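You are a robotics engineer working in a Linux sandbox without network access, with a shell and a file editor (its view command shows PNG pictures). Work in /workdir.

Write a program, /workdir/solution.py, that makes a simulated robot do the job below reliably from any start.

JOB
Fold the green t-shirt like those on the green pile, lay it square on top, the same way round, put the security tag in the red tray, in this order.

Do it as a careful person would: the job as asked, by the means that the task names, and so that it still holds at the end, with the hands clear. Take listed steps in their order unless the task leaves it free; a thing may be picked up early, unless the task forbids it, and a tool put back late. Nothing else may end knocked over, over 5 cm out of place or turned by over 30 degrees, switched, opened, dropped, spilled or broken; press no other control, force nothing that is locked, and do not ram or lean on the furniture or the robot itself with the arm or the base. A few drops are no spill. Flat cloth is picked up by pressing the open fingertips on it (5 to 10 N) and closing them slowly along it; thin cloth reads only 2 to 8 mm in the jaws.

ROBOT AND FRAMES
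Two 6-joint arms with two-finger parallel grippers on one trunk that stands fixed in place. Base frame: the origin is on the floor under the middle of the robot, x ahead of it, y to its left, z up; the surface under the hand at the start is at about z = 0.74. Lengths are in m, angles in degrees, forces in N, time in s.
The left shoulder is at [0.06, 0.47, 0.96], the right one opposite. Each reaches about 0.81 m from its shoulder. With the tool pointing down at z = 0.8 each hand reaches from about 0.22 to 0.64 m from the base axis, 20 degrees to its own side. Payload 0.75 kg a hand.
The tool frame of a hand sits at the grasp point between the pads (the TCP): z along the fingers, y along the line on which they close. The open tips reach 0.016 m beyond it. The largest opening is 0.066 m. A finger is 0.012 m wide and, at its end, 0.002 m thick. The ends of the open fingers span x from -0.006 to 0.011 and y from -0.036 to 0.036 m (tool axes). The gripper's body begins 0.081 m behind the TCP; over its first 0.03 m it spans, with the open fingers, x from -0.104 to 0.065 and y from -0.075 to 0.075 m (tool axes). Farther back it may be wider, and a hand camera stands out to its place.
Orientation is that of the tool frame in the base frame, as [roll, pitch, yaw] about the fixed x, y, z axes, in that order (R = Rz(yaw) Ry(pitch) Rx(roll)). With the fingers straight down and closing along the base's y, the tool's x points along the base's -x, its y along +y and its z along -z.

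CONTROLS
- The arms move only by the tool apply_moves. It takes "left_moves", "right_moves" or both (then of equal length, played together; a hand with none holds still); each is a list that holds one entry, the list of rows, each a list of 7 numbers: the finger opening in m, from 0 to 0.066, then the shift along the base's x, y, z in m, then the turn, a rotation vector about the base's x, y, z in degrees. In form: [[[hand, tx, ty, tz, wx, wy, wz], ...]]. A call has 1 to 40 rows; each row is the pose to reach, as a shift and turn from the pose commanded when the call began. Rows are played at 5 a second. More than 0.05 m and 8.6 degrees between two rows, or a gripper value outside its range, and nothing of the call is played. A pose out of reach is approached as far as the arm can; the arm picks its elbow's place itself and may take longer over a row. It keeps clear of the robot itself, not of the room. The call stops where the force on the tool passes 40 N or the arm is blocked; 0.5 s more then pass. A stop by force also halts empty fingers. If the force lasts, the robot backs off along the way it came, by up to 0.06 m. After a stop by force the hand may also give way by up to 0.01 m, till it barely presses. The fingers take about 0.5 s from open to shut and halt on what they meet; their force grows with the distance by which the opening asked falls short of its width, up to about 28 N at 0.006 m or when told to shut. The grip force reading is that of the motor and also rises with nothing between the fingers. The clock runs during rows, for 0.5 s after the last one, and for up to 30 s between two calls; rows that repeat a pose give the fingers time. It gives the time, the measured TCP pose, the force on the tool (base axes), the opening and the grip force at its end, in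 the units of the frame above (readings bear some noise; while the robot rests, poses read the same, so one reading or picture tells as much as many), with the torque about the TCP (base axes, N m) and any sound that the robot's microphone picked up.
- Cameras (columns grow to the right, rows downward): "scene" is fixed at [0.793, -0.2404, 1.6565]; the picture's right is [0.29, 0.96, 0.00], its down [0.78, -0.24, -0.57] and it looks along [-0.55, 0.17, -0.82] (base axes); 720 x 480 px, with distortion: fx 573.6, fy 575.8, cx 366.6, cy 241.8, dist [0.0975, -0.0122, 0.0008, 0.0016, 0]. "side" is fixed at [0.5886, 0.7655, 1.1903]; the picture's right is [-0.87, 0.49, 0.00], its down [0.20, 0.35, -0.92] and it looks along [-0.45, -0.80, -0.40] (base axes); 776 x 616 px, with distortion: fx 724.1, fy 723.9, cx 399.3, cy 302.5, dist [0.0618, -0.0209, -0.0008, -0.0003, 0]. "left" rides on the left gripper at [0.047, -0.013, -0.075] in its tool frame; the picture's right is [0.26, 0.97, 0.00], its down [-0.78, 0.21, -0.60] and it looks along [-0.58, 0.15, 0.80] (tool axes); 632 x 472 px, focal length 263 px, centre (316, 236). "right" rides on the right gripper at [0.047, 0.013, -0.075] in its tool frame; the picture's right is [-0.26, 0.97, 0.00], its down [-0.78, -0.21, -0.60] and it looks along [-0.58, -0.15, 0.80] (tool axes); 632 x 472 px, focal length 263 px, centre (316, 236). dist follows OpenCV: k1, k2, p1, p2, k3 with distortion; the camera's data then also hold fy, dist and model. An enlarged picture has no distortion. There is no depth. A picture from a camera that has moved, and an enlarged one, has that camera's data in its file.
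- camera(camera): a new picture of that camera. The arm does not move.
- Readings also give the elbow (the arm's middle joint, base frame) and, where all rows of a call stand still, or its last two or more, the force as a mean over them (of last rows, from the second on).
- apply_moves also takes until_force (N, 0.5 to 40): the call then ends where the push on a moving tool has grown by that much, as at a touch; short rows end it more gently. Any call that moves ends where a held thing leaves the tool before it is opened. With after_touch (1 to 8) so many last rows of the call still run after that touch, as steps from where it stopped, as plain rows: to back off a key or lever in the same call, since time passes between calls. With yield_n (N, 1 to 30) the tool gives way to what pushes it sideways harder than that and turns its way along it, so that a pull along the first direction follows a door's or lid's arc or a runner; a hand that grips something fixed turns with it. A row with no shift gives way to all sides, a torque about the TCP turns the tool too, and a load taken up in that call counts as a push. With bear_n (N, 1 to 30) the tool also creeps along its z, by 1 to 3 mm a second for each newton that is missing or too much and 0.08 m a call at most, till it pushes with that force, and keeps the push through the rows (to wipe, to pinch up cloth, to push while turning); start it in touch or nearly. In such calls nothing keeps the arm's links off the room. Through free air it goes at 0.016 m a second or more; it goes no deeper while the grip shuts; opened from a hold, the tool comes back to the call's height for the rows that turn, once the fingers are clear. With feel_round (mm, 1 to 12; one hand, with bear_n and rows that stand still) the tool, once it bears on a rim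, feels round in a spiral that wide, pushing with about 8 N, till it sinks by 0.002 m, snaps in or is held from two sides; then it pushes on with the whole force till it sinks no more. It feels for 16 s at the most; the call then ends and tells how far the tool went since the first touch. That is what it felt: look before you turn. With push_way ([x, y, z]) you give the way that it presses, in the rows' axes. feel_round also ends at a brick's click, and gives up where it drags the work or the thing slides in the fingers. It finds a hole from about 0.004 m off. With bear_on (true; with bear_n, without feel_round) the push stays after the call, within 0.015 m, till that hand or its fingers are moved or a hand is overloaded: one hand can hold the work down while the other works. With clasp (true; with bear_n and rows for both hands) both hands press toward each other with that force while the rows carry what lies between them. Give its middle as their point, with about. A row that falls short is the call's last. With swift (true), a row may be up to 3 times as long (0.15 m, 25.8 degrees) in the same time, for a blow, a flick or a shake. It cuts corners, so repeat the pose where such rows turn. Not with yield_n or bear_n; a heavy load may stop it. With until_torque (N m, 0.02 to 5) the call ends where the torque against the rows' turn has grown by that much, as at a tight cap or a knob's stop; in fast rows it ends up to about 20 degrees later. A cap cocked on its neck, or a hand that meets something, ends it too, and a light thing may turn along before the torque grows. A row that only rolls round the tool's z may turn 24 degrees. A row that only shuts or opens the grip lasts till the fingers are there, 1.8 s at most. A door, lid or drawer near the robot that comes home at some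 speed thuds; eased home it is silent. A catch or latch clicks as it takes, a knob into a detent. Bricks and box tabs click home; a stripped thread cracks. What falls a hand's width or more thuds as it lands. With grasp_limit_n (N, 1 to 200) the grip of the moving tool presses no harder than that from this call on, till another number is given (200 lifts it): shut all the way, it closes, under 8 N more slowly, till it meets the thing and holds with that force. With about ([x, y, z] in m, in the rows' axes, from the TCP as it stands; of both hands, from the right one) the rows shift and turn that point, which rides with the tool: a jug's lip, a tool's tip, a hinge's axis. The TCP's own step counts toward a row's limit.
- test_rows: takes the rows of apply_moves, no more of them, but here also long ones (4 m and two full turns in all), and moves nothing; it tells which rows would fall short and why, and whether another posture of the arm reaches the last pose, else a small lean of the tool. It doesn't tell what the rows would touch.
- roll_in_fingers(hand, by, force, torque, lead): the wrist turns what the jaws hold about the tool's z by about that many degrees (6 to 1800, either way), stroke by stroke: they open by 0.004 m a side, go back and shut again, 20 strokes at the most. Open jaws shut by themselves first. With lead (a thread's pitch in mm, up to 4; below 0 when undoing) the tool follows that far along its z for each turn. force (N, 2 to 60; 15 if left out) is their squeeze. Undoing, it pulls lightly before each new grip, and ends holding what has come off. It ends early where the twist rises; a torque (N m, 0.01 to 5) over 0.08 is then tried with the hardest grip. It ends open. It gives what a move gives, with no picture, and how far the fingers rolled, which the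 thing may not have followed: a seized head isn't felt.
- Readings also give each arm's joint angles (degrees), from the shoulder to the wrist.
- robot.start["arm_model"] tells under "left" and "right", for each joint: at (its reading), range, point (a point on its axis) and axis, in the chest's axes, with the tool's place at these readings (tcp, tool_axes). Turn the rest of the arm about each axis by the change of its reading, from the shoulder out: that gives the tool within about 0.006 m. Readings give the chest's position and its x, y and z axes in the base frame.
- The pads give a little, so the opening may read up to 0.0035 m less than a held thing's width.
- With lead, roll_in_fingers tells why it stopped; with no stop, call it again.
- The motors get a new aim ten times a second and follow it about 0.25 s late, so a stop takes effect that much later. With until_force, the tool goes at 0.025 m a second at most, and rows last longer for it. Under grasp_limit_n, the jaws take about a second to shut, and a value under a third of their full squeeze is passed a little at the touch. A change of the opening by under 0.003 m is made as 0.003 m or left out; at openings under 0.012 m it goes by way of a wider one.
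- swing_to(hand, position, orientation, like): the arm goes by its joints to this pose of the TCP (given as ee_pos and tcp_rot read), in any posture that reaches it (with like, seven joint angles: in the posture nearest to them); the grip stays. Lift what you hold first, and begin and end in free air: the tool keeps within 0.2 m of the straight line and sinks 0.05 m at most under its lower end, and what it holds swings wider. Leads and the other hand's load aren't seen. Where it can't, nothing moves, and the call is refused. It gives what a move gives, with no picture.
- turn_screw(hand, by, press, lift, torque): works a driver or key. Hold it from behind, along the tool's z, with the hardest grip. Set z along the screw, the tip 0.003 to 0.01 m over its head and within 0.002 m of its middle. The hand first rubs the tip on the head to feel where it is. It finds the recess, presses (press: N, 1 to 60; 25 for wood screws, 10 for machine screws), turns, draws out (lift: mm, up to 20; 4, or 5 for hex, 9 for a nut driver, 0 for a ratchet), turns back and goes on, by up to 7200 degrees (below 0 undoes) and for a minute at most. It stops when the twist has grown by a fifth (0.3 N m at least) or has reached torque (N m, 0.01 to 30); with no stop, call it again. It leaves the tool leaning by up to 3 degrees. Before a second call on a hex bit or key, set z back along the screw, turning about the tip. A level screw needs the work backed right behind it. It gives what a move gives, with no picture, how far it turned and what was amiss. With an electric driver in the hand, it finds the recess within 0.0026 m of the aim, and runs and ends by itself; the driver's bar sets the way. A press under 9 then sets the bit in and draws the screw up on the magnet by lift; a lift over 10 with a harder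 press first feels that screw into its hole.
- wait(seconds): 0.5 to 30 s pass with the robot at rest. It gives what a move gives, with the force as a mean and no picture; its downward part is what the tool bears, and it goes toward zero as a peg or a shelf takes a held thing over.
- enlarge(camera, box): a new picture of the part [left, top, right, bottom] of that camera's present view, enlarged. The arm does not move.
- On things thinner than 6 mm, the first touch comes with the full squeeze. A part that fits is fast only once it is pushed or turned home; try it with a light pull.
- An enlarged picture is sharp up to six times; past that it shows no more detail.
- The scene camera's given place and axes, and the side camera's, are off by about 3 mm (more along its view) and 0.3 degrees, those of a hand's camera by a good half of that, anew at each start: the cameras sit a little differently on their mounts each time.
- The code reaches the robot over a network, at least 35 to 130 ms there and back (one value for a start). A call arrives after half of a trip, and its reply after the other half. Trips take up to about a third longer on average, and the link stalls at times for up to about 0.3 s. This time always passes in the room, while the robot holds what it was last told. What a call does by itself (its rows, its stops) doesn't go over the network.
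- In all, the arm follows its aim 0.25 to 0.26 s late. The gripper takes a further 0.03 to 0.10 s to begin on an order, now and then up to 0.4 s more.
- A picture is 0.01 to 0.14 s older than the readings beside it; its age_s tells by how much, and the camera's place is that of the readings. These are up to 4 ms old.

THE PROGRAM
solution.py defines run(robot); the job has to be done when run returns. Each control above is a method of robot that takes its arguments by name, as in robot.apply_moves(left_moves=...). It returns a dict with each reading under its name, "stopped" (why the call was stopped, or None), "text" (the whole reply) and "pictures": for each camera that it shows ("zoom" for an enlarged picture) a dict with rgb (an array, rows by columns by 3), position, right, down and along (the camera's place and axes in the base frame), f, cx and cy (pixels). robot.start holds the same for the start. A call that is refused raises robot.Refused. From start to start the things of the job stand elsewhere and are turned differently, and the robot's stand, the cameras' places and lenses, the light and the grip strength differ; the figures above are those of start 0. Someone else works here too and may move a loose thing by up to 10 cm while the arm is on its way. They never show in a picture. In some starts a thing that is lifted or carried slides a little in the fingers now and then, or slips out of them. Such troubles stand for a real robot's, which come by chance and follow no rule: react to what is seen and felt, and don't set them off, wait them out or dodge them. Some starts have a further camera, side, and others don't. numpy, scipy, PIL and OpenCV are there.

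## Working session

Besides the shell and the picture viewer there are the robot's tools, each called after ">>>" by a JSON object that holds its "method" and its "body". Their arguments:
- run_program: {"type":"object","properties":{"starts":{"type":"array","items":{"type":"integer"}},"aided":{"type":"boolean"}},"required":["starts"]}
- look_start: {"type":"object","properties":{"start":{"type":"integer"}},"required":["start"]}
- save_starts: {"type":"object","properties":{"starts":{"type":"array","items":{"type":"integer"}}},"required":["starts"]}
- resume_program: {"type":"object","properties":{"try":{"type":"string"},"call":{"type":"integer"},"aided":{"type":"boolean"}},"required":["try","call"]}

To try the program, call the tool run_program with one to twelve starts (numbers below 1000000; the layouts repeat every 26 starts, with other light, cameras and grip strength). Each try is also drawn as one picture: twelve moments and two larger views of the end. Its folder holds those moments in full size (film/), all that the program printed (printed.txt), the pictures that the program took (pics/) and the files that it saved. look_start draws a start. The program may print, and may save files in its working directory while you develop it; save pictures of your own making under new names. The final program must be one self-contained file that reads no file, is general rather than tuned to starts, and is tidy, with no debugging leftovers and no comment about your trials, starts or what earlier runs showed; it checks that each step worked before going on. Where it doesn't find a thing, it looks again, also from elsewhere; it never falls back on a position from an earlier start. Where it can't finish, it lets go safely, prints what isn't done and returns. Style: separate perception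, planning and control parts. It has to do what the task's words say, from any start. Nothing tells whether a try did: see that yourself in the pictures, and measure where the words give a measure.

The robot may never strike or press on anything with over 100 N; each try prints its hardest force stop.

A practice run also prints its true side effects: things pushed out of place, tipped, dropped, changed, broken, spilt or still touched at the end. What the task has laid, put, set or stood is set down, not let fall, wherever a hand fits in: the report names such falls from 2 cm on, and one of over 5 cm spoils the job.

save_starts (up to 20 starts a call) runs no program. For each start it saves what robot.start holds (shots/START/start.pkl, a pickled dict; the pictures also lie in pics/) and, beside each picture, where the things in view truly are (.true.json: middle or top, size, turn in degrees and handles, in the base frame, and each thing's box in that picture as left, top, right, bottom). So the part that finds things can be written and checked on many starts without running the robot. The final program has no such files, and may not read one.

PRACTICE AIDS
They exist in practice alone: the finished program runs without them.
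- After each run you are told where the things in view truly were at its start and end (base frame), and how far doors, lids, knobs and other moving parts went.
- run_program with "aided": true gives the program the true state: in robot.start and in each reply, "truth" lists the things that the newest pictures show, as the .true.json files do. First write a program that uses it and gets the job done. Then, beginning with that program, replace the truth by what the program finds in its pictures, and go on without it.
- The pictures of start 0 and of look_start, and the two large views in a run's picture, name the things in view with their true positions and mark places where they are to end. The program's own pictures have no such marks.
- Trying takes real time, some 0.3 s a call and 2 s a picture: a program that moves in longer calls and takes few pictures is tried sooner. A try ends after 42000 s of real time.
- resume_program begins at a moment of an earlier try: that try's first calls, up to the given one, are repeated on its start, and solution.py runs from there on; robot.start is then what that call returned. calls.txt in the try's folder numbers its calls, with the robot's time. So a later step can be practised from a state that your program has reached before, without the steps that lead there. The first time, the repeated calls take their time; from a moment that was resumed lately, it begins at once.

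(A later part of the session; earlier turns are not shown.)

```bash
cd /workdir; cat src/a_geometry.py src/b_vision.py
```

```text
"""Fold the green t-shirt, lay it on the green pile, put the security tag in the red tray."""
from collections import namedtuple

import cv2
import numpy as np
from scipy import ndimage
from scipy.optimize import least_squares, minimize
from scipy.spatial.transform import Rotation

# ======================================================================
# Geometry and kinematics
# ======================================================================

HANDS = ("left", "right")
SIDE = {"left": 1.0, "right": -1.0}
OTHER = {"left": "right", "right": "left"}
SHOULDER = {hand: np.array([0.06, 0.47 * SIDE[hand], 0.96]) for hand in HANDS}
UPPER_ARM, FOREARM, WRIST = 0.30594, 0.3, 0.2
UPPER_ARM_BEND = 11.31
JOINT_LOW = np.array([-170.0, -100.0, 14.0, -170.0, -100.0, -170.0])
JOINT_HIGH = np.array([170.0, 68.0, 170.0, 170.0, 122.0, 170.0])
FINGERS_DOWN = np.diag([-1.0, 1.0, -1.0])
TIP = 0.016                 # the fingertips reach this far beyond the TCP
OPEN = 0.066
TABLE_Z = 0.74
UP = np.array([0.0, 0.0, 1.0])

Pose = namedtuple("Pose", "p R")


class Trouble(Exception):
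    """A step did not work."""


def rot_z(degrees):
    c, s = np.cos(np.radians(degrees)), np.sin(np.radians(degrees))
    return np.array([[c, -s, 0.0], [s, c, 0.0], [0.0, 0.0, 1.0]])


def rot_y(degrees):
    c, s = np.cos(np.radians(degrees)), np.sin(np.radians(degrees))
    return np.array([[c, 0.0, s], [0.0, 1.0, 0.0], [-s, 0.0, c]])


def turn_matrix(vector):
    """The rotation of a rotation vector in degrees."""
    return cv2.Rodrigues(np.radians(np.asarray(vector, float)))[0]


def turn_vector(matrix):
    return Rotation.from_matrix(matrix).as_rotvec(degrees=True)


def wrap(degrees):
    return (degrees + 180.0) % 360.0 - 180.0


def bearing(vector):
    return np.degrees(np.arctan2(vector[1], vector[0]))


def direction(degrees):
    return np.array([np.cos(np.radians(degrees)), np.sin(np.radians(degrees))])


def unit(vector):
    return vector / (np.linalg.norm(vector) + 1e-12)


def across(vector):
    """The plane vector a quarter turn to the left."""
    return np.array([-vector[1], vector[0]])


def distance(a, b):
    return float(np.linalg.norm(np.asarray(a) - np.asarray(b)))


def at(xy, z):
    return np.array([xy[0], xy[1], z], float)


def placed(points, frame):
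    """Plane points given in a frame (x, y, yaw), in the base frame."""
    return np.asarray(points, float) @ rot_z(frame[2])[:2, :2].T + np.asarray(frame[:2])


def seen_from(points, frame):
    """Plane points given in the base frame, in a frame (x, y, yaw)."""
    return (np.asarray(points, float) - np.asarray(frame[:2])) @ rot_z(frame[2])[:2, :2]


def tool(yaw, lean=0.0, lean_to=None):
    """Fingers down, closing across the heading yaw, then leaning to point toward lean_to."""
    axis = at(-across(direction(yaw if lean_to is None else lean_to)), 0.0)
    return turn_matrix(axis * lean) @ rot_z(yaw) @ FINGERS_DOWN


def heading(hand, point):
    return bearing(np.asarray(point)[:2] - SHOULDER[hand][:2])


def arm_points(hand, q):
    """Elbow and wrist centre at the joint angles q."""
    waist = rot_z(q[0])
    elbow = SHOULDER[hand] + UPPER_ARM * waist @ rot_y(q[1] + UPPER_ARM_BEND)[:, 2]
    return elbow, elbow + FOREARM * waist @ rot_y(q[1] + q[2])[:, 2]


def forward(hand, q):
    R = rot_z(q[0]) @ rot_y(q[1] + q[2]) @ rot_z(q[3]) @ rot_y(q[4]) @ rot_z(q[5])
    return Pose(arm_points(hand, q)[1] + WRIST * R[:, 2], R)


def inverse(hand, pose):
    """Joint angles with the elbow up and the forearm unflipped; too far a pose stretches the arm."""
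    v = pose.p - WRIST * pose.R[:, 2] - SHOULDER[hand]
    out, span = np.hypot(v[0], v[1]), np.linalg.norm(v)
    cosine = (UPPER_ARM ** 2 + span ** 2 - FOREARM ** 2) / (2 * UPPER_ARM * span)
    upper = np.arctan2(out, v[2]) - np.arccos(np.clip(cosine, -1.0, 1.0))
    fore = np.degrees(np.arctan2(out - UPPER_ARM * np.sin(upper), v[2] - UPPER_ARM * np.cos(upper)))
    shoulder = np.degrees(upper) - UPPER_ARM_BEND
    W = (rot_z(bearing(v)) @ rot_y(fore)).T @ pose.R
    roll, spin = bearing(W[:2, 2]), bearing((-W[2, 0], W[2, 1]))
    pitch = np.degrees(np.arccos(np.clip(W[2, 2], -1.0, 1.0)))
    if abs(roll) > 110.0:
        roll, pitch, spin = wrap(roll + 180.0), -pitch, wrap(spin + 180.0)
    return np.array([bearing(v), shoulder, fore - shoulder, roll, pitch, spin])


def leeway(hand, pose):
    """Degrees by which the arm stays inside its limits and off its stretched postures."""
    q = inverse(hand, pose)
    return min((q - JOINT_LOW).min(), (JOINT_HIGH - q).min(), q[4] - 8.0, 80.0 - abs(q[3]))


class ArmErrors:
    """The offsets between an arm's read and true joint angles, and of its camera on its mount."""

    def __init__(self, hand, values=None):
        self.hand = hand
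        self.values = np.zeros(12) if values is None else np.asarray(values, float)

    def shifted(self, pose, sign, q=None):
        q = inverse(self.hand, pose) if q is None else q
        before, after = forward(self.hand, q), forward(self.hand, q + sign * self.values[:6])
        return Pose(pose.p + after.p - before.p, after.R @ before.R.T @ pose.R)

    def true(self, read, q=None):
        return self.shifted(read, 1.0, q)

    def read(self, true):
        return self.shifted(true, -1.0)

    def camera(self, read, camera, q=None):
        """The true pose of the camera whose pose was given beside the tool pose read."""
        true = self.true(read, q)
        offset = read.R.T @ (camera.p - read.p) + self.values[9:]
        return Pose(true.p + true.R @ offset, true.R @ turn_matrix(self.values[6:9]) @ read.R.T @ camera.R)


# ======================================================================
# Perception: pictures and maps of the table
# ======================================================================

UNKNOWN, PLAIN, GREEN, RED, ORANGE, BLUE, GREY = range(7)
CELL = 0.002
MAP_ORIGIN = np.array([0.08, -0.9])
MAP_SHAPE = (470, 860)


def disc(radius):
    return cv2.getStructuringElement(cv2.MORPH_ELLIPSE, (2 * int(radius) + 1,) * 2)


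def grown(mask, radius):
    return cv2.dilate(mask.astype(np.uint8), disc(radius)) > 0


def opened(mask, radius):
    return cv2.morphologyEx(mask.astype(np.uint8), cv2.MORPH_OPEN, disc(radius)) > 0


def closed(mask, radius):
    return cv2.morphologyEx(mask.astype(np.uint8), cv2.MORPH_CLOSE, disc(radius)) > 0


def blobs(mask, least):
    """The connected parts of a mask with at least so many pixels, the largest first."""
    count, labels, stats, _ = cv2.connectedComponentsWithStats(mask.astype(np.uint8))
    order = sorted(range(1, count), key=lambda i: -stats[i, cv2.CC_STAT_AREA])
    return [labels == i for i in order if stats[i, cv2.CC_STAT_AREA] >= least]


def colour_classes(image):
    """Classes of the pixels of an image that is scaled so that the table reads 1."""
    r, g, b = image.transpose(2, 0, 1)
    top = image.max(2)
    classes = np.full(top.shape, UNKNOWN, np.uint8)
    classes[top > 0.2] = GREY
    classes[top > 0.62] = PLAIN
    classes[(g > 1.24 * np.maximum(r, b)) & (g - np.maximum(r, b) > 0.03)] = GREEN
    classes[(b > 1.45 * r) & (b > 1.15 * g) & (b - r > 0.1)] = BLUE
    warm = (r > 1.45 * b) & (r > 1.25 * g) & (r - b > 0.15)
    classes[warm & (r > 1.5 * g)] = RED
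    classes[warm & (g > 1.45 * b) & (r > 0.55)] = ORANGE
    return classes


class View:
    """A picture with the pose of its camera and the colour class of each pixel."""

    def __init__(self, name, picture, read=None):
        self.name, self.read = name, read
        self.given = Pose(np.array(picture["position"], float),
                          np.column_stack([picture[key] for key in ("right", "down", "along")]))
        self.pose = self.given
        self.focal = np.array([picture["f"], picture.get("fy", picture["f"])])
        self.centre = np.array([picture["cx"], picture["cy"]])
        self.dist = np.array(picture.get("dist", np.zeros(5)), float)
        self.image = picture["rgb"].astype(np.float32) / self.white(picture["rgb"])
        self.classes = colour_classes(cv2.GaussianBlur(self.image, (0, 0), 0.7))
        self.hidden = np.zeros(self.classes.shape, bool)

    def white(self, rgb):
        """The colour that the pale table has in this picture."""
        pixels = np.indices(rgb.shape[:2])[::-1, ::6, ::6].reshape(2, -1).T
        colours = rgb[pixels[:, 1], pixels[:, 0]].astype(np.float32) + 1.0
        spots = self.on_plane(pixels.astype(float), TABLE_Z)
        pale = (colours.min(1) > 0.62 * colours.max(1)) & (colours.max(1) > 0.45 * np.percentile(colours, 99.5))
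        on_table = pale & (np.abs(spots - [0.6, -0.05]) < [0.3, 0.55]).all(1)
        colours = colours[on_table if on_table.sum() > 100 else pale] if pale.sum() > 20 else np.full((1, 3), 200.0)
        level = colours.sum(1)
        return np.median(colours[level >= np.percentile(level, 40)], axis=0).astype(np.float32)

    def hide(self, mask):
        self.hidden |= mask
        self.classes[mask] = UNKNOWN

    def covered_by(self, solids):
        """The pixels that convex solids, each given by its corners, take up."""
        mask = np.zeros(self.classes.shape, np.uint8)
        for corners in solids:
            local = (corners - self.pose.p) @ self.pose.R
            if local[:, 2].max() > 0.03:
                pixels = local[:, :2] / np.maximum(local[:, 2:], 0.01) * self.focal + self.centre
                cv2.fillConvexPoly(mask, cv2.convexHull(pixels.astype(np.int32)), 1)
        return mask > 0

    def project(self, points, pose=None):
        """Pixel coordinates of points; those behind or far beside the camera come out negative."""
        pose = pose or self.pose
        local = (np.asarray(points) - pose.p) @ pose.R
        xy = local[..., :2] / np.maximum(local[..., 2:], 1e-3)
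        r2 = (xy ** 2).sum(-1, keepdims=True)
        if self.dist.any():
            k1, k2, p1, p2 = self.dist[:4]
            xy = xy * (1 + k1 * r2 + k2 * r2 ** 2 + 2 * (xy @ [p2, p1])[..., None]) + r2 * [p2, p1]
        return np.where(r2 < 4.0, xy * self.focal + self.centre - 0.5, -99.0)

    def rays(self, pixels):
        matrix = np.array([[self.focal[0], 0, self.centre[0]], [0, self.focal[1], self.centre[1]], [0, 0, 1]])
        xy = cv2.undistortPoints(np.reshape(pixels, (-1, 1, 2)) + 0.5, matrix, self.dist)[:, 0]
        return np.column_stack([xy, np.ones(len(xy))]) @ self.pose.R.T

    def on_plane(self, pixels, z):
        rays = self.rays(pixels)
        return (self.pose.p + rays * (z - self.pose.p[2]) / np.minimum(rays[:, 2:], -1e-3))[:, :2]

    def sample(self, layer, points, mode=cv2.INTER_NEAREST):
        """The values of a layer of this picture at a grid of points; zero outside of the picture."""
        return cv2.remap(layer, self.project(points).astype(np.float32), None, mode)


def map_points(z):
    cells = np.indices(MAP_SHAPE, np.float32).transpose(1, 2, 0)
    return np.dstack([cells * CELL + MAP_ORIGIN, np.full(MAP_SHAPE, z)]).astype(np.float32)


def points_of(mask):
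    return np.argwhere(mask) * CELL + MAP_ORIGIN


def cells_of(points):
    return (np.asarray(points) - MAP_ORIGIN) / CELL


def value_at(layer, points):
    cells = np.moveaxis(cells_of(points), -1, 0)
    values = ndimage.map_coordinates(layer.astype(np.float32, copy=False), cells.reshape(2, -1),
                                     order=1, mode="nearest")
    return values.reshape(cells.shape[1:])


def region(polygon):
    mask = np.zeros(MAP_SHAPE, np.uint8)
    cv2.fillPoly(mask, [np.round(cells_of(polygon)[:, ::-1] * 16).astype(np.int32)], 1, shift=4)
    return mask > 0


def rectangle(length, width, frame=(0.0, 0.0, 0.0)):
    return placed(np.array([[1, 1], [-1, 1], [-1, -1], [1, -1]]) * [length / 2, width / 2], frame)


def signed_distance(mask):
    """Distance to the outline of a mask in metres, negative inside."""
    inside, outside = (cv2.distanceTransform(m.astype(np.uint8), cv2.DIST_L2, 5) for m in (mask, ~mask))
    return np.where(mask, 0.5 - inside, outside - 0.5).astype(np.float32) * np.float32(CELL)


def outline_of(mask):
    contours, _ = cv2.findContours(mask.astype(np.uint8), cv2.RETR_EXTERNAL, cv2.CHAIN_APPROX_NONE)
    return max(contours, key=len)[:, 0, ::-1] * CELL + MAP_ORIGIN


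def colour_map(views, colours, z, solids=()):
    """Where the plane at height z has one of some colours in nearly all views."""
    points = map_points(z)
    votes, against = np.zeros(MAP_SHAPE, np.float32), np.zeros(MAP_SHAPE, np.float32)
    for view in views:
        classes = view.sample(np.where(view.covered_by(solids), np.uint8(UNKNOWN), view.classes), points)
        weight = ((view.pose.p[2] - z) / np.linalg.norm(points - view.pose.p, axis=2)) ** 6
        match = np.isin(classes, colours)
        votes += weight * match
        against += weight * ~match * np.choose(classes, (0.0, 1.0, 1.0, 1.0, 1.0, 1.0, 0.3))
    return votes > 1.5 * against + 1e-4


# ======================================================================
# Perception: the tray, the tag, and the arms' errors measured on them
# ======================================================================

TRAY_SIZE = (0.14, 0.10, 0.03)
TAG_RADIUS, TAG_HEIGHT = 0.023, 0.023
PILE_SIZE, PILE_TOP = (0.229, 0.189), TABLE_Z + 0.062
PRINT_BACK = 0.045          # the orange print lies this far behind the middle of a folded shirt
HALF_FOLDED = np.array([(0.098, 0.0), (0.112, 0.045), (0.088, 0.091), (-0.114, 0.091), (-0.114, 0.0)])
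RIM = np.array([direction(angle) for angle in range(0, 360, 30)])

Sighting = namedtuple("Sighting", "view kind spot pixel directions extents")


def rounded_rectangle(length, width, radius, z):
    ring = np.array([direction(angle + 0.01) for angle in range(0, 360, 15)])
    points = ring * radius + np.sign(ring) * [length / 2 - radius, width / 2 - radius]
    return np.column_stack([points, np.full(len(points), z)])


SHAPES = {
    "tray": np.vstack([rounded_rectangle(*TRAY_SIZE[:2], 0.012, TABLE_Z + TRAY_SIZE[2]),
                       rounded_rectangle(TRAY_SIZE[0] - 0.006, TRAY_SIZE[1] - 0.006, 0.012, TABLE_Z)]),
    "tag": np.vstack([rounded_rectangle(2 * r, 2 * r, r, TABLE_Z + z) for r, z in
                      ((0.02, 0.0), (TAG_RADIUS, 0.005), (0.006, TAG_HEIGHT))]),
}


def sighting(view, kind, blob, z, whole):
    """A blob with its place on the plane z and its extents in the directions where nothing hides it."""
    pixels = np.argwhere(blob)[:, ::-1].astype(float)
    spots = view.on_plane(pixels[::max(1, len(pixels) // 300)], z)
    spot = spots.mean(0)
    if not (0.15 < spot[0] < 1.1 and abs(spot[1]) < 0.95) or kind == "tag" and (spot[0] > 0.75 or spot[1] > 0.6):
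        return None, 0.0
    blocked = grown(np.pad(view.hidden | (view.classes == UNKNOWN) & ~grown(blob, 3), 1, constant_values=True), 4)
    blocked = blocked[1:-1, 1:-1]
    extents = pixels @ RIM.T
    free = np.array([not blocked[blob][extents[:, i] > extents[:, i].max() - 1].any() for i in range(len(RIM))])
    if free.sum() < (len(RIM) if whole else 5):
< truncated lines 369-375 >
...t of a pile."""
    found = []
    for blob in blobs(closed(view.classes == RED, 2), 150)[:4]:
        seen, area = sighting(view, "tray", blob, TABLE_Z + 0.02, False)
        if 0.006 < area < 0.03:
            found.append(seen)
    dull = (view.classes == GREY) | (view.classes == UNKNOWN) & ~view.hidden
    for blob in blobs(opened(dull, 2), 40)[:25]:
        if blob.sum() < 9000 and (view.classes[grown(blob, 7) & ~grown(blob, 4)] == PLAIN).mean() > 0.9:
            core = blob & (view.image.mean(2) < (np.median(view.image[blob].mean(1)) + 0.8) / 2)
            seen, area = sighting(view, "tag", core, TABLE_Z + 0.008, True)
            if 0.0009 < area < 0.004:
                found.append(seen)
    for blob in blobs(view.classes == ORANGE, 12)[:6]:
        around = view.classes[grown(blob, 8) & ~grown(blob, 4)]
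        for kind, colour in (("green print", GREEN), ("blue print", BLUE)):
            if (around == colour).mean() > 0.55:
                seen, area = sighting(view, kind, blob, TABLE_Z + 0.07, True)
                if 0.0003 < area < 0.004:
                    found.append(seen)
    return found


def agreeing(sightings, kind, within):
    """The largest group of sightings of a kind that lie close together."""
    same = [s for s in sightings if s.kind == kind]
    return max(([s for s in same if distance(s.spot, t.spot) < within] for t in same), key=len, default=[])


def misfit(seen, state, camera):
    """Pixel errors of a sighting of a thing at (x, y, yaw), or of a print at (x, y, z)."""
    if seen.kind not in SHAPES:
        return 2.0 * (seen.view.project(state, camera) - seen.pixel)
    points = SHAPES[seen.kind] @ rot_z(state[2]).T + at(state, 0.0)
    return 0.7 * ((seen.view.project(points, camera) @ seen.directions.T).max(0) - seen.extents)


def locate(group):
    """The state of the one thing that a group of sightings shows."""
    spot = np.median([s.spot for s in group], axis=0)
    thirds, scale = {"tray": ((0.0, 60.0, 120.0), 5.0), "tag": ((0.0,), 5.0)}.get(group[0].kind, ((PILE_TOP,), 0.01))
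    fits = [least_squares(lambda x: np.concatenate([misfit(s, x, s.view.pose) for s in group]
                                                   + [[0.01 * (x[2] - third) / scale]]),
                          np.r_[spot, third], loss="soft_l1", x_scale=[0.01, 0.01, scale]) for third in thirds]
    return min(fits, key=lambda fit: fit.cost).x


def find_thing(views, kind, near=None, within=0.16):
    """The state of the tray, the tag or a print, if it is seen near a place; else None."""
    sightings = [s for view in views for s in sightings_in(view) if near is None or distance(s.spot, near[:2]) < within]
    group = agreeing(sightings, kind, 0.05)
    return locate(group) if group else None


class Calibration:
    """The errors of both arms and of the fixed cameras, fitted to sightings of things at rest."""

    ARM_SPREAD = np.r_[1.0, 1.0, 1.5, 4.0, 3.0, 3.0, [0.2] * 3, [0.002] * 3]
    MOUNT_SPREAD = np.r_[[0.3] * 3, [0.003] * 3]

    def __init__(self):
        self.arms = {hand: ArmErrors(hand) for hand in HANDS}
        self.mounts = {}
        self.things = {}
        self.error = np.inf

    def camera(self, view, q=None):
        if view.name in HANDS:
            return self.arms[view.name].camera(view.read, view.given, q)
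        mount = self.mounts.get(view.name, np.zeros(6))
        return Pose(view.given.p + mount[3:], turn_matrix(mount[:3]) @ view.given.R)

    def fit(self, views, within):
        sightings = [s for view in views for s in sightings_in(view)]
        groups = {kind: agreeing(sightings, kind, within) for kind in ("tray", "tag", "green print", "blue print")}
        groups = {kind: group for kind, group in groups.items() if len(group) >= 2}
        if not groups:
            return
        fixed = sorted({view.name for view in views} - set(HANDS))
        joints = {view: inverse(view.name, view.read) for view in views if view.name in HANDS}
        guess = np.concatenate([locate(group) if kind in SHAPES else
                                at(np.median([s.spot for s in group], axis=0), PILE_TOP) for kind, group in groups.items()])
        spread = np.concatenate([self.ARM_SPREAD] * 2 + [self.MOUNT_SPREAD] * len(fixed)
                                + [[0.2, 0.2, 90.0 if kind in SHAPES else 0.03] for kind in groups])
        first = len(spread) - len(guess)

        def residuals(x):
            values = x * spread
            self.arms = {hand: ArmErrors(hand, values[12 * i:12 * i + 12]) for i, hand in enumerate(HANDS)}
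            self.mounts = dict(zip(fixed, values[24:first].reshape(-1, 6)))
            self.things = dict(zip(groups, (guess + values[first:]).reshape(-1, 3)))
            cameras = {view: self.camera(view, joints.get(view)) for view in views}
            errors = [misfit(s, self.things[s.kind], cameras[s.view]) for group in groups.values() for s in group]
            return np.concatenate(errors + [x])

        x = np.zeros(len(spread))
        for loss, scale in (("soft_l1", 15.0), ("soft_l1", 3.0), ("cauchy", 2.0)):
            x = least_squares(residuals, x, loss=loss, f_scale=scale, ftol=1e-3, max_nfev=10).x
        self.error = float(np.mean(np.abs(residuals(x)[:-len(spread)])))
        for view in views:
            view.pose = self.camera(view)


# ======================================================================
# Perception: the table and the pile
# ======================================================================

def table_edges(views):
    """The near and the left edge of the table: straight steps in brightness on which the views agree."""
    points = map_points(TABLE_Z)
    steps, counts = np.zeros((2,) + MAP_SHAPE), np.zeros((2,) + MAP_SHAPE)
    for view in views:
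        level = np.log(cv2.GaussianBlur(view.sample(view.image.mean(2), points, cv2.INTER_LINEAR), (0, 0), 1.0) + 0.05)
        usable = ~grown(view.sample(np.uint8(~view.hidden & np.isin(view.classes, (UNKNOWN, PLAIN, GREY))), points) == 0, 5)
        for axis in (0, 1):
            steps[axis] += usable * np.clip(np.roll(level, -3, axis) - np.roll(level, 3, axis), -0.12, 0.12)
            counts[axis] += usable
    x, y = points[:, 0, 0], points[0, :, 1]
    along_y, along_x = np.abs(y + 0.05) < 0.42, np.abs(x - 0.5) < 0.2
    near = steps[0][:, along_y].sum(1) / (counts[0][:, along_y].sum(1) + 400)
    side = steps[1][along_x].sum(0) / (counts[1][along_x].sum(0) + 100)
    near, side = (ndimage.gaussian_filter1d(profile, 1.5) for profile in (near, side))

    def first_step(places, strength):
        strong = np.flatnonzero(strength > max(0.03, 0.45 * strength.max()))
        return places[strong[0]] if len(strong) else places[-1]

    return (float(first_step(x[x < 0.42][::-1], near[x < 0.42][::-1])),
            float(first_step(y[y > 0.3], -side[y > 0.3])))


def block(length, width, frame, top):
    """The corners of a box that stands on the table."""
    return np.array([at(corner, z) for corner in rectangle(length, width, frame) for z in (TABLE_Z, top)])


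def fit_outline(field, points, guess, spread=(0.05, 0.05, 20.0), scale=0.004):
    """The frame near a guess that puts points on the outline whose signed distance is the field."""
    def residuals(x):
        return np.r_[value_at(field, placed(points, guess + x * spread)) / scale, 0.7 * x]

    x = np.zeros(3)
    for loss, width in (("soft_l1", 2.0), ("cauchy", 1.0)):
        x = least_squares(residuals, x, loss=loss, f_scale=width, diff_step=None, jac="3-point", max_nfev=40).x
    return guess + x * spread


def along_path(corners, step=0.01):
    """Points at even steps along a chain of corners."""
    corners = np.asarray(corners, float)
    return np.vstack([np.linspace(a, b, max(2, int(distance(a, b) / step) + 1))[:-1]
                      for a, b in zip(corners[:-1], corners[1:])] + [corners[-1:]])


def green_patches(views, z, solids=()):
    """The patches of green cloth with their prints, the largest first."""
    mask = colour_map(views, (GREEN, ORANGE), z, solids)
    return [ndimage.binary_fill_holes(blob) for blob in blobs(opened(closed(mask, 2), 1), 500)]


def find_pile(views):
    """The frame of the pile's top shirt, x toward its collar: the green block around a print. Or None."""
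    z = PILE_TOP - 0.006
    field = signed_distance(np.any(green_patches(views, z) + [np.zeros(MAP_SHAPE, bool)], axis=0))
    shape = along_path(both_halves(HALF_FOLDED))
    frames = [np.r_[points_of(blob).mean(0) + PRINT_BACK * direction(yaw), yaw]
              for blob in blobs(colour_map(views, (ORANGE,), z), 60) for yaw in np.arange(-180.0, 180.0)]
    misfits = [np.minimum(np.abs(value_at(field, placed(shape, frame))), 0.02).mean() for frame in frames]
    return frames[np.argmin(misfits)] if frames and min(misfits) < 0.012 else None


# ======================================================================
# Perception: the shirt
# ======================================================================

# Half of the flat shirt's outline. The frame sits between the collar's points, with x away from the hem.
SHIRT_LENGTH, HEM_WIDTH = 0.43, 0.314
FOLD = PILE_SIZE[1] / 2
HALF_SHIRT = np.array([(-0.014, 0.0), (-0.011, 0.028), (0.0, 0.045), (-0.012, 0.057), (-0.045, 0.13),
                       (-0.105, 0.24), (-0.19, 0.195), (-0.188, 0.16), (-SHIRT_LENGTH, HEM_WIDTH / 2),
                       (-SHIRT_LENGTH, 0.0)])


def both_halves(points):
    return np.vstack([points, np.asarray(points)[::-1] * [1, -1]])


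class Cloth:
    """The loose shirt as it is seen from above."""

    def __init__(self, mask, printed):
        self.mask, self.printed = mask, printed
        self.field = signed_distance(mask)
        self.outline = outline_of(mask)
        self.centre = points_of(mask).mean(0)
        self.area = mask.sum() * CELL ** 2

    def share(self, polygon):
        """The part of a polygon that the cloth covers."""
        inside = region(polygon)
        return (inside & self.mask).sum() / max(inside.sum(), 1)

    def inward(self, point, radius=0.03):
        """The way into the cloth from a point of its outline."""
        cells = points_of(self.mask)
        return unit(cells[np.linalg.norm(cells - point, axis=1) < radius].mean(0) - point)

    def tips(self):
        """The points that stand out from the bulk, the sharpest first."""
        out = value_at(signed_distance(opened(self.mask, 0.045 / CELL)), self.outline)
        out = ndimage.gaussian_filter1d(out + 0.1 * np.linalg.norm(self.outline - self.centre, axis=1), 2, mode="wrap")
        peaks = np.flatnonzero(out == ndimage.maximum_filter1d(out, 41, mode="wrap"))
        return self.outline[peaks[np.argsort(-out[peaks])]]

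    def hems(self):
        """Frames of straight edges as wide as the hem with square sides, x into the cloth, with their misfit."""
        half = HEM_WIDTH / 2
        shape = along_path([(0.12, half), (0.0, half), (0.0, -half), (0.12, -half)])
        found = []
        for yaw in range(0, 360, 20):
            local = seen_from(self.outline, (0.0, 0.0, yaw))
            end = local[local[:, 0] < local[:, 0].min() + 0.08]
            guess = np.r_[placed([local[:, 0].min() + 0.02, (end[:, 1].min() + end[:, 1].max()) / 2], (0, 0, yaw)), yaw]
            frame = fit_outline(self.field, shape, guess)
            misfit = np.minimum(np.abs(value_at(self.field, placed(shape, frame))), 0.03).mean()
            if all(distance(frame[:2], other[:2]) > 0.05 for _, other in found):
                found.append((misfit, frame))
        return sorted(found, key=lambda item: item[0])

    def corner(self, frame, way):
        """The point of the outline that lies farthest out one way, near the origin of a frame."""
        near = self.outline[np.linalg.norm(self.outline - frame[:2], axis=1) < 0.07]
        return near[np.argmax(seen_from(near, frame) @ way)] if len(near) else np.asarray(frame[:2])

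    def fit(self, guess, folded=()):
        """The frame of the spread shirt, of which the sides given as +1 or -1 are folded in."""
        crease = along_path([(-0.05, FOLD), (-0.3, FOLD)])
        side = np.vstack([along_path(HALF_SHIRT[3:5]), along_path([HALF_SHIRT[7], (-0.38, HEM_WIDTH / 2)])])
        collar = along_path(np.vstack([HALF_SHIRT[:4], [(-0.022, 0.08)]]), 0.004)
        shape = np.vstack([np.vstack([collar, crease if sign in folded else side]) * [1, sign] for sign in (1, -1)])
        return fit_outline(self.field, shape, guess)

    def collar_end(self, frame):
        """A frame moved along its axis to the far end of the cloth."""
        local = seen_from(points_of(self.mask), frame)
        local = local[np.abs(local[:, 1]) < max(0.15, np.abs(local[:, 1]).min() + 0.05)]
        end = local[:, 0].max()
        shoulders = local[local[:, 0] > end - 0.04, 1]
        return np.r_[placed([end, (shoulders.min() + shoulders.max()) / 2], frame), frame[2]]

    def edge(self, frame, point, way):
        """The last point of cloth on the ray from a point along a way, all in a frame."""
        ray = np.asarray(point) + np.outer(np.arange(0.3, -0.05, -CELL / 2), way)
        return ray[np.argmax(value_at(self.field, placed(ray, frame)) < 0)]

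    def strip(self, frame):
        """The frame on the middle line of the shirt with its sides folded in, and its widths along it."""
        lengths = np.linspace(-0.06, -0.38, 17)
        sides = np.array([[self.edge(frame, (u, 0.0), (0.0, side))[1] for u in lengths] for side in (1, -1)])
        slope, offset = np.polyfit(lengths, sides.mean(0), 1)
        return np.r_[placed([0.0, offset], frame), frame[2] + np.degrees(np.arctan(slope))], sides[0] - sides[1]

    def box(self, yaw):
        """The frame and size of the rectangle, turned about as given, that fits the cloth best."""
        def tightest(angle):
            local = seen_from(self.outline, (0.0, 0.0, angle))
            low, high = np.percentile(local, (4, 96), axis=0)
            return np.prod(high - low), np.r_[placed((low + high) / 2, (0.0, 0.0, angle)), angle], high - low

        return min((tightest(angle) for angle in yaw + np.arange(-40.0, 40.5)), key=lambda box: box[0])[1:]

    def still_in(self, view, spot):
        """Whether a picture shows the cloth around a spot where it was."""
        cells = spot[:2] + CELL * 2 * (np.indices((31, 31)).transpose(1, 2, 0) - 15)
        classes = view.sample(view.classes, np.dstack([cells, np.full(cells.shape[:2], spot[2] + 0.004)]))
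        depth = value_at(self.field, cells)
        return ((classes == PLAIN) & (depth < -0.012) | (classes == GREEN) & (depth > 0.03)).mean() < 0.08


def find_cloth(views, solids, z=TABLE_Z + 0.004):
    """The largest patch of green on the table beside some solids, or None."""
    patches = [p for p in green_patches(views, z, solids) if points_of(p)[:, 0].mean() < 0.85]
    if not patches:
        return None
    return Cloth(patches[0], (colour_map(views, (ORANGE,), z, solids) & patches[0]).sum() > 30)
```

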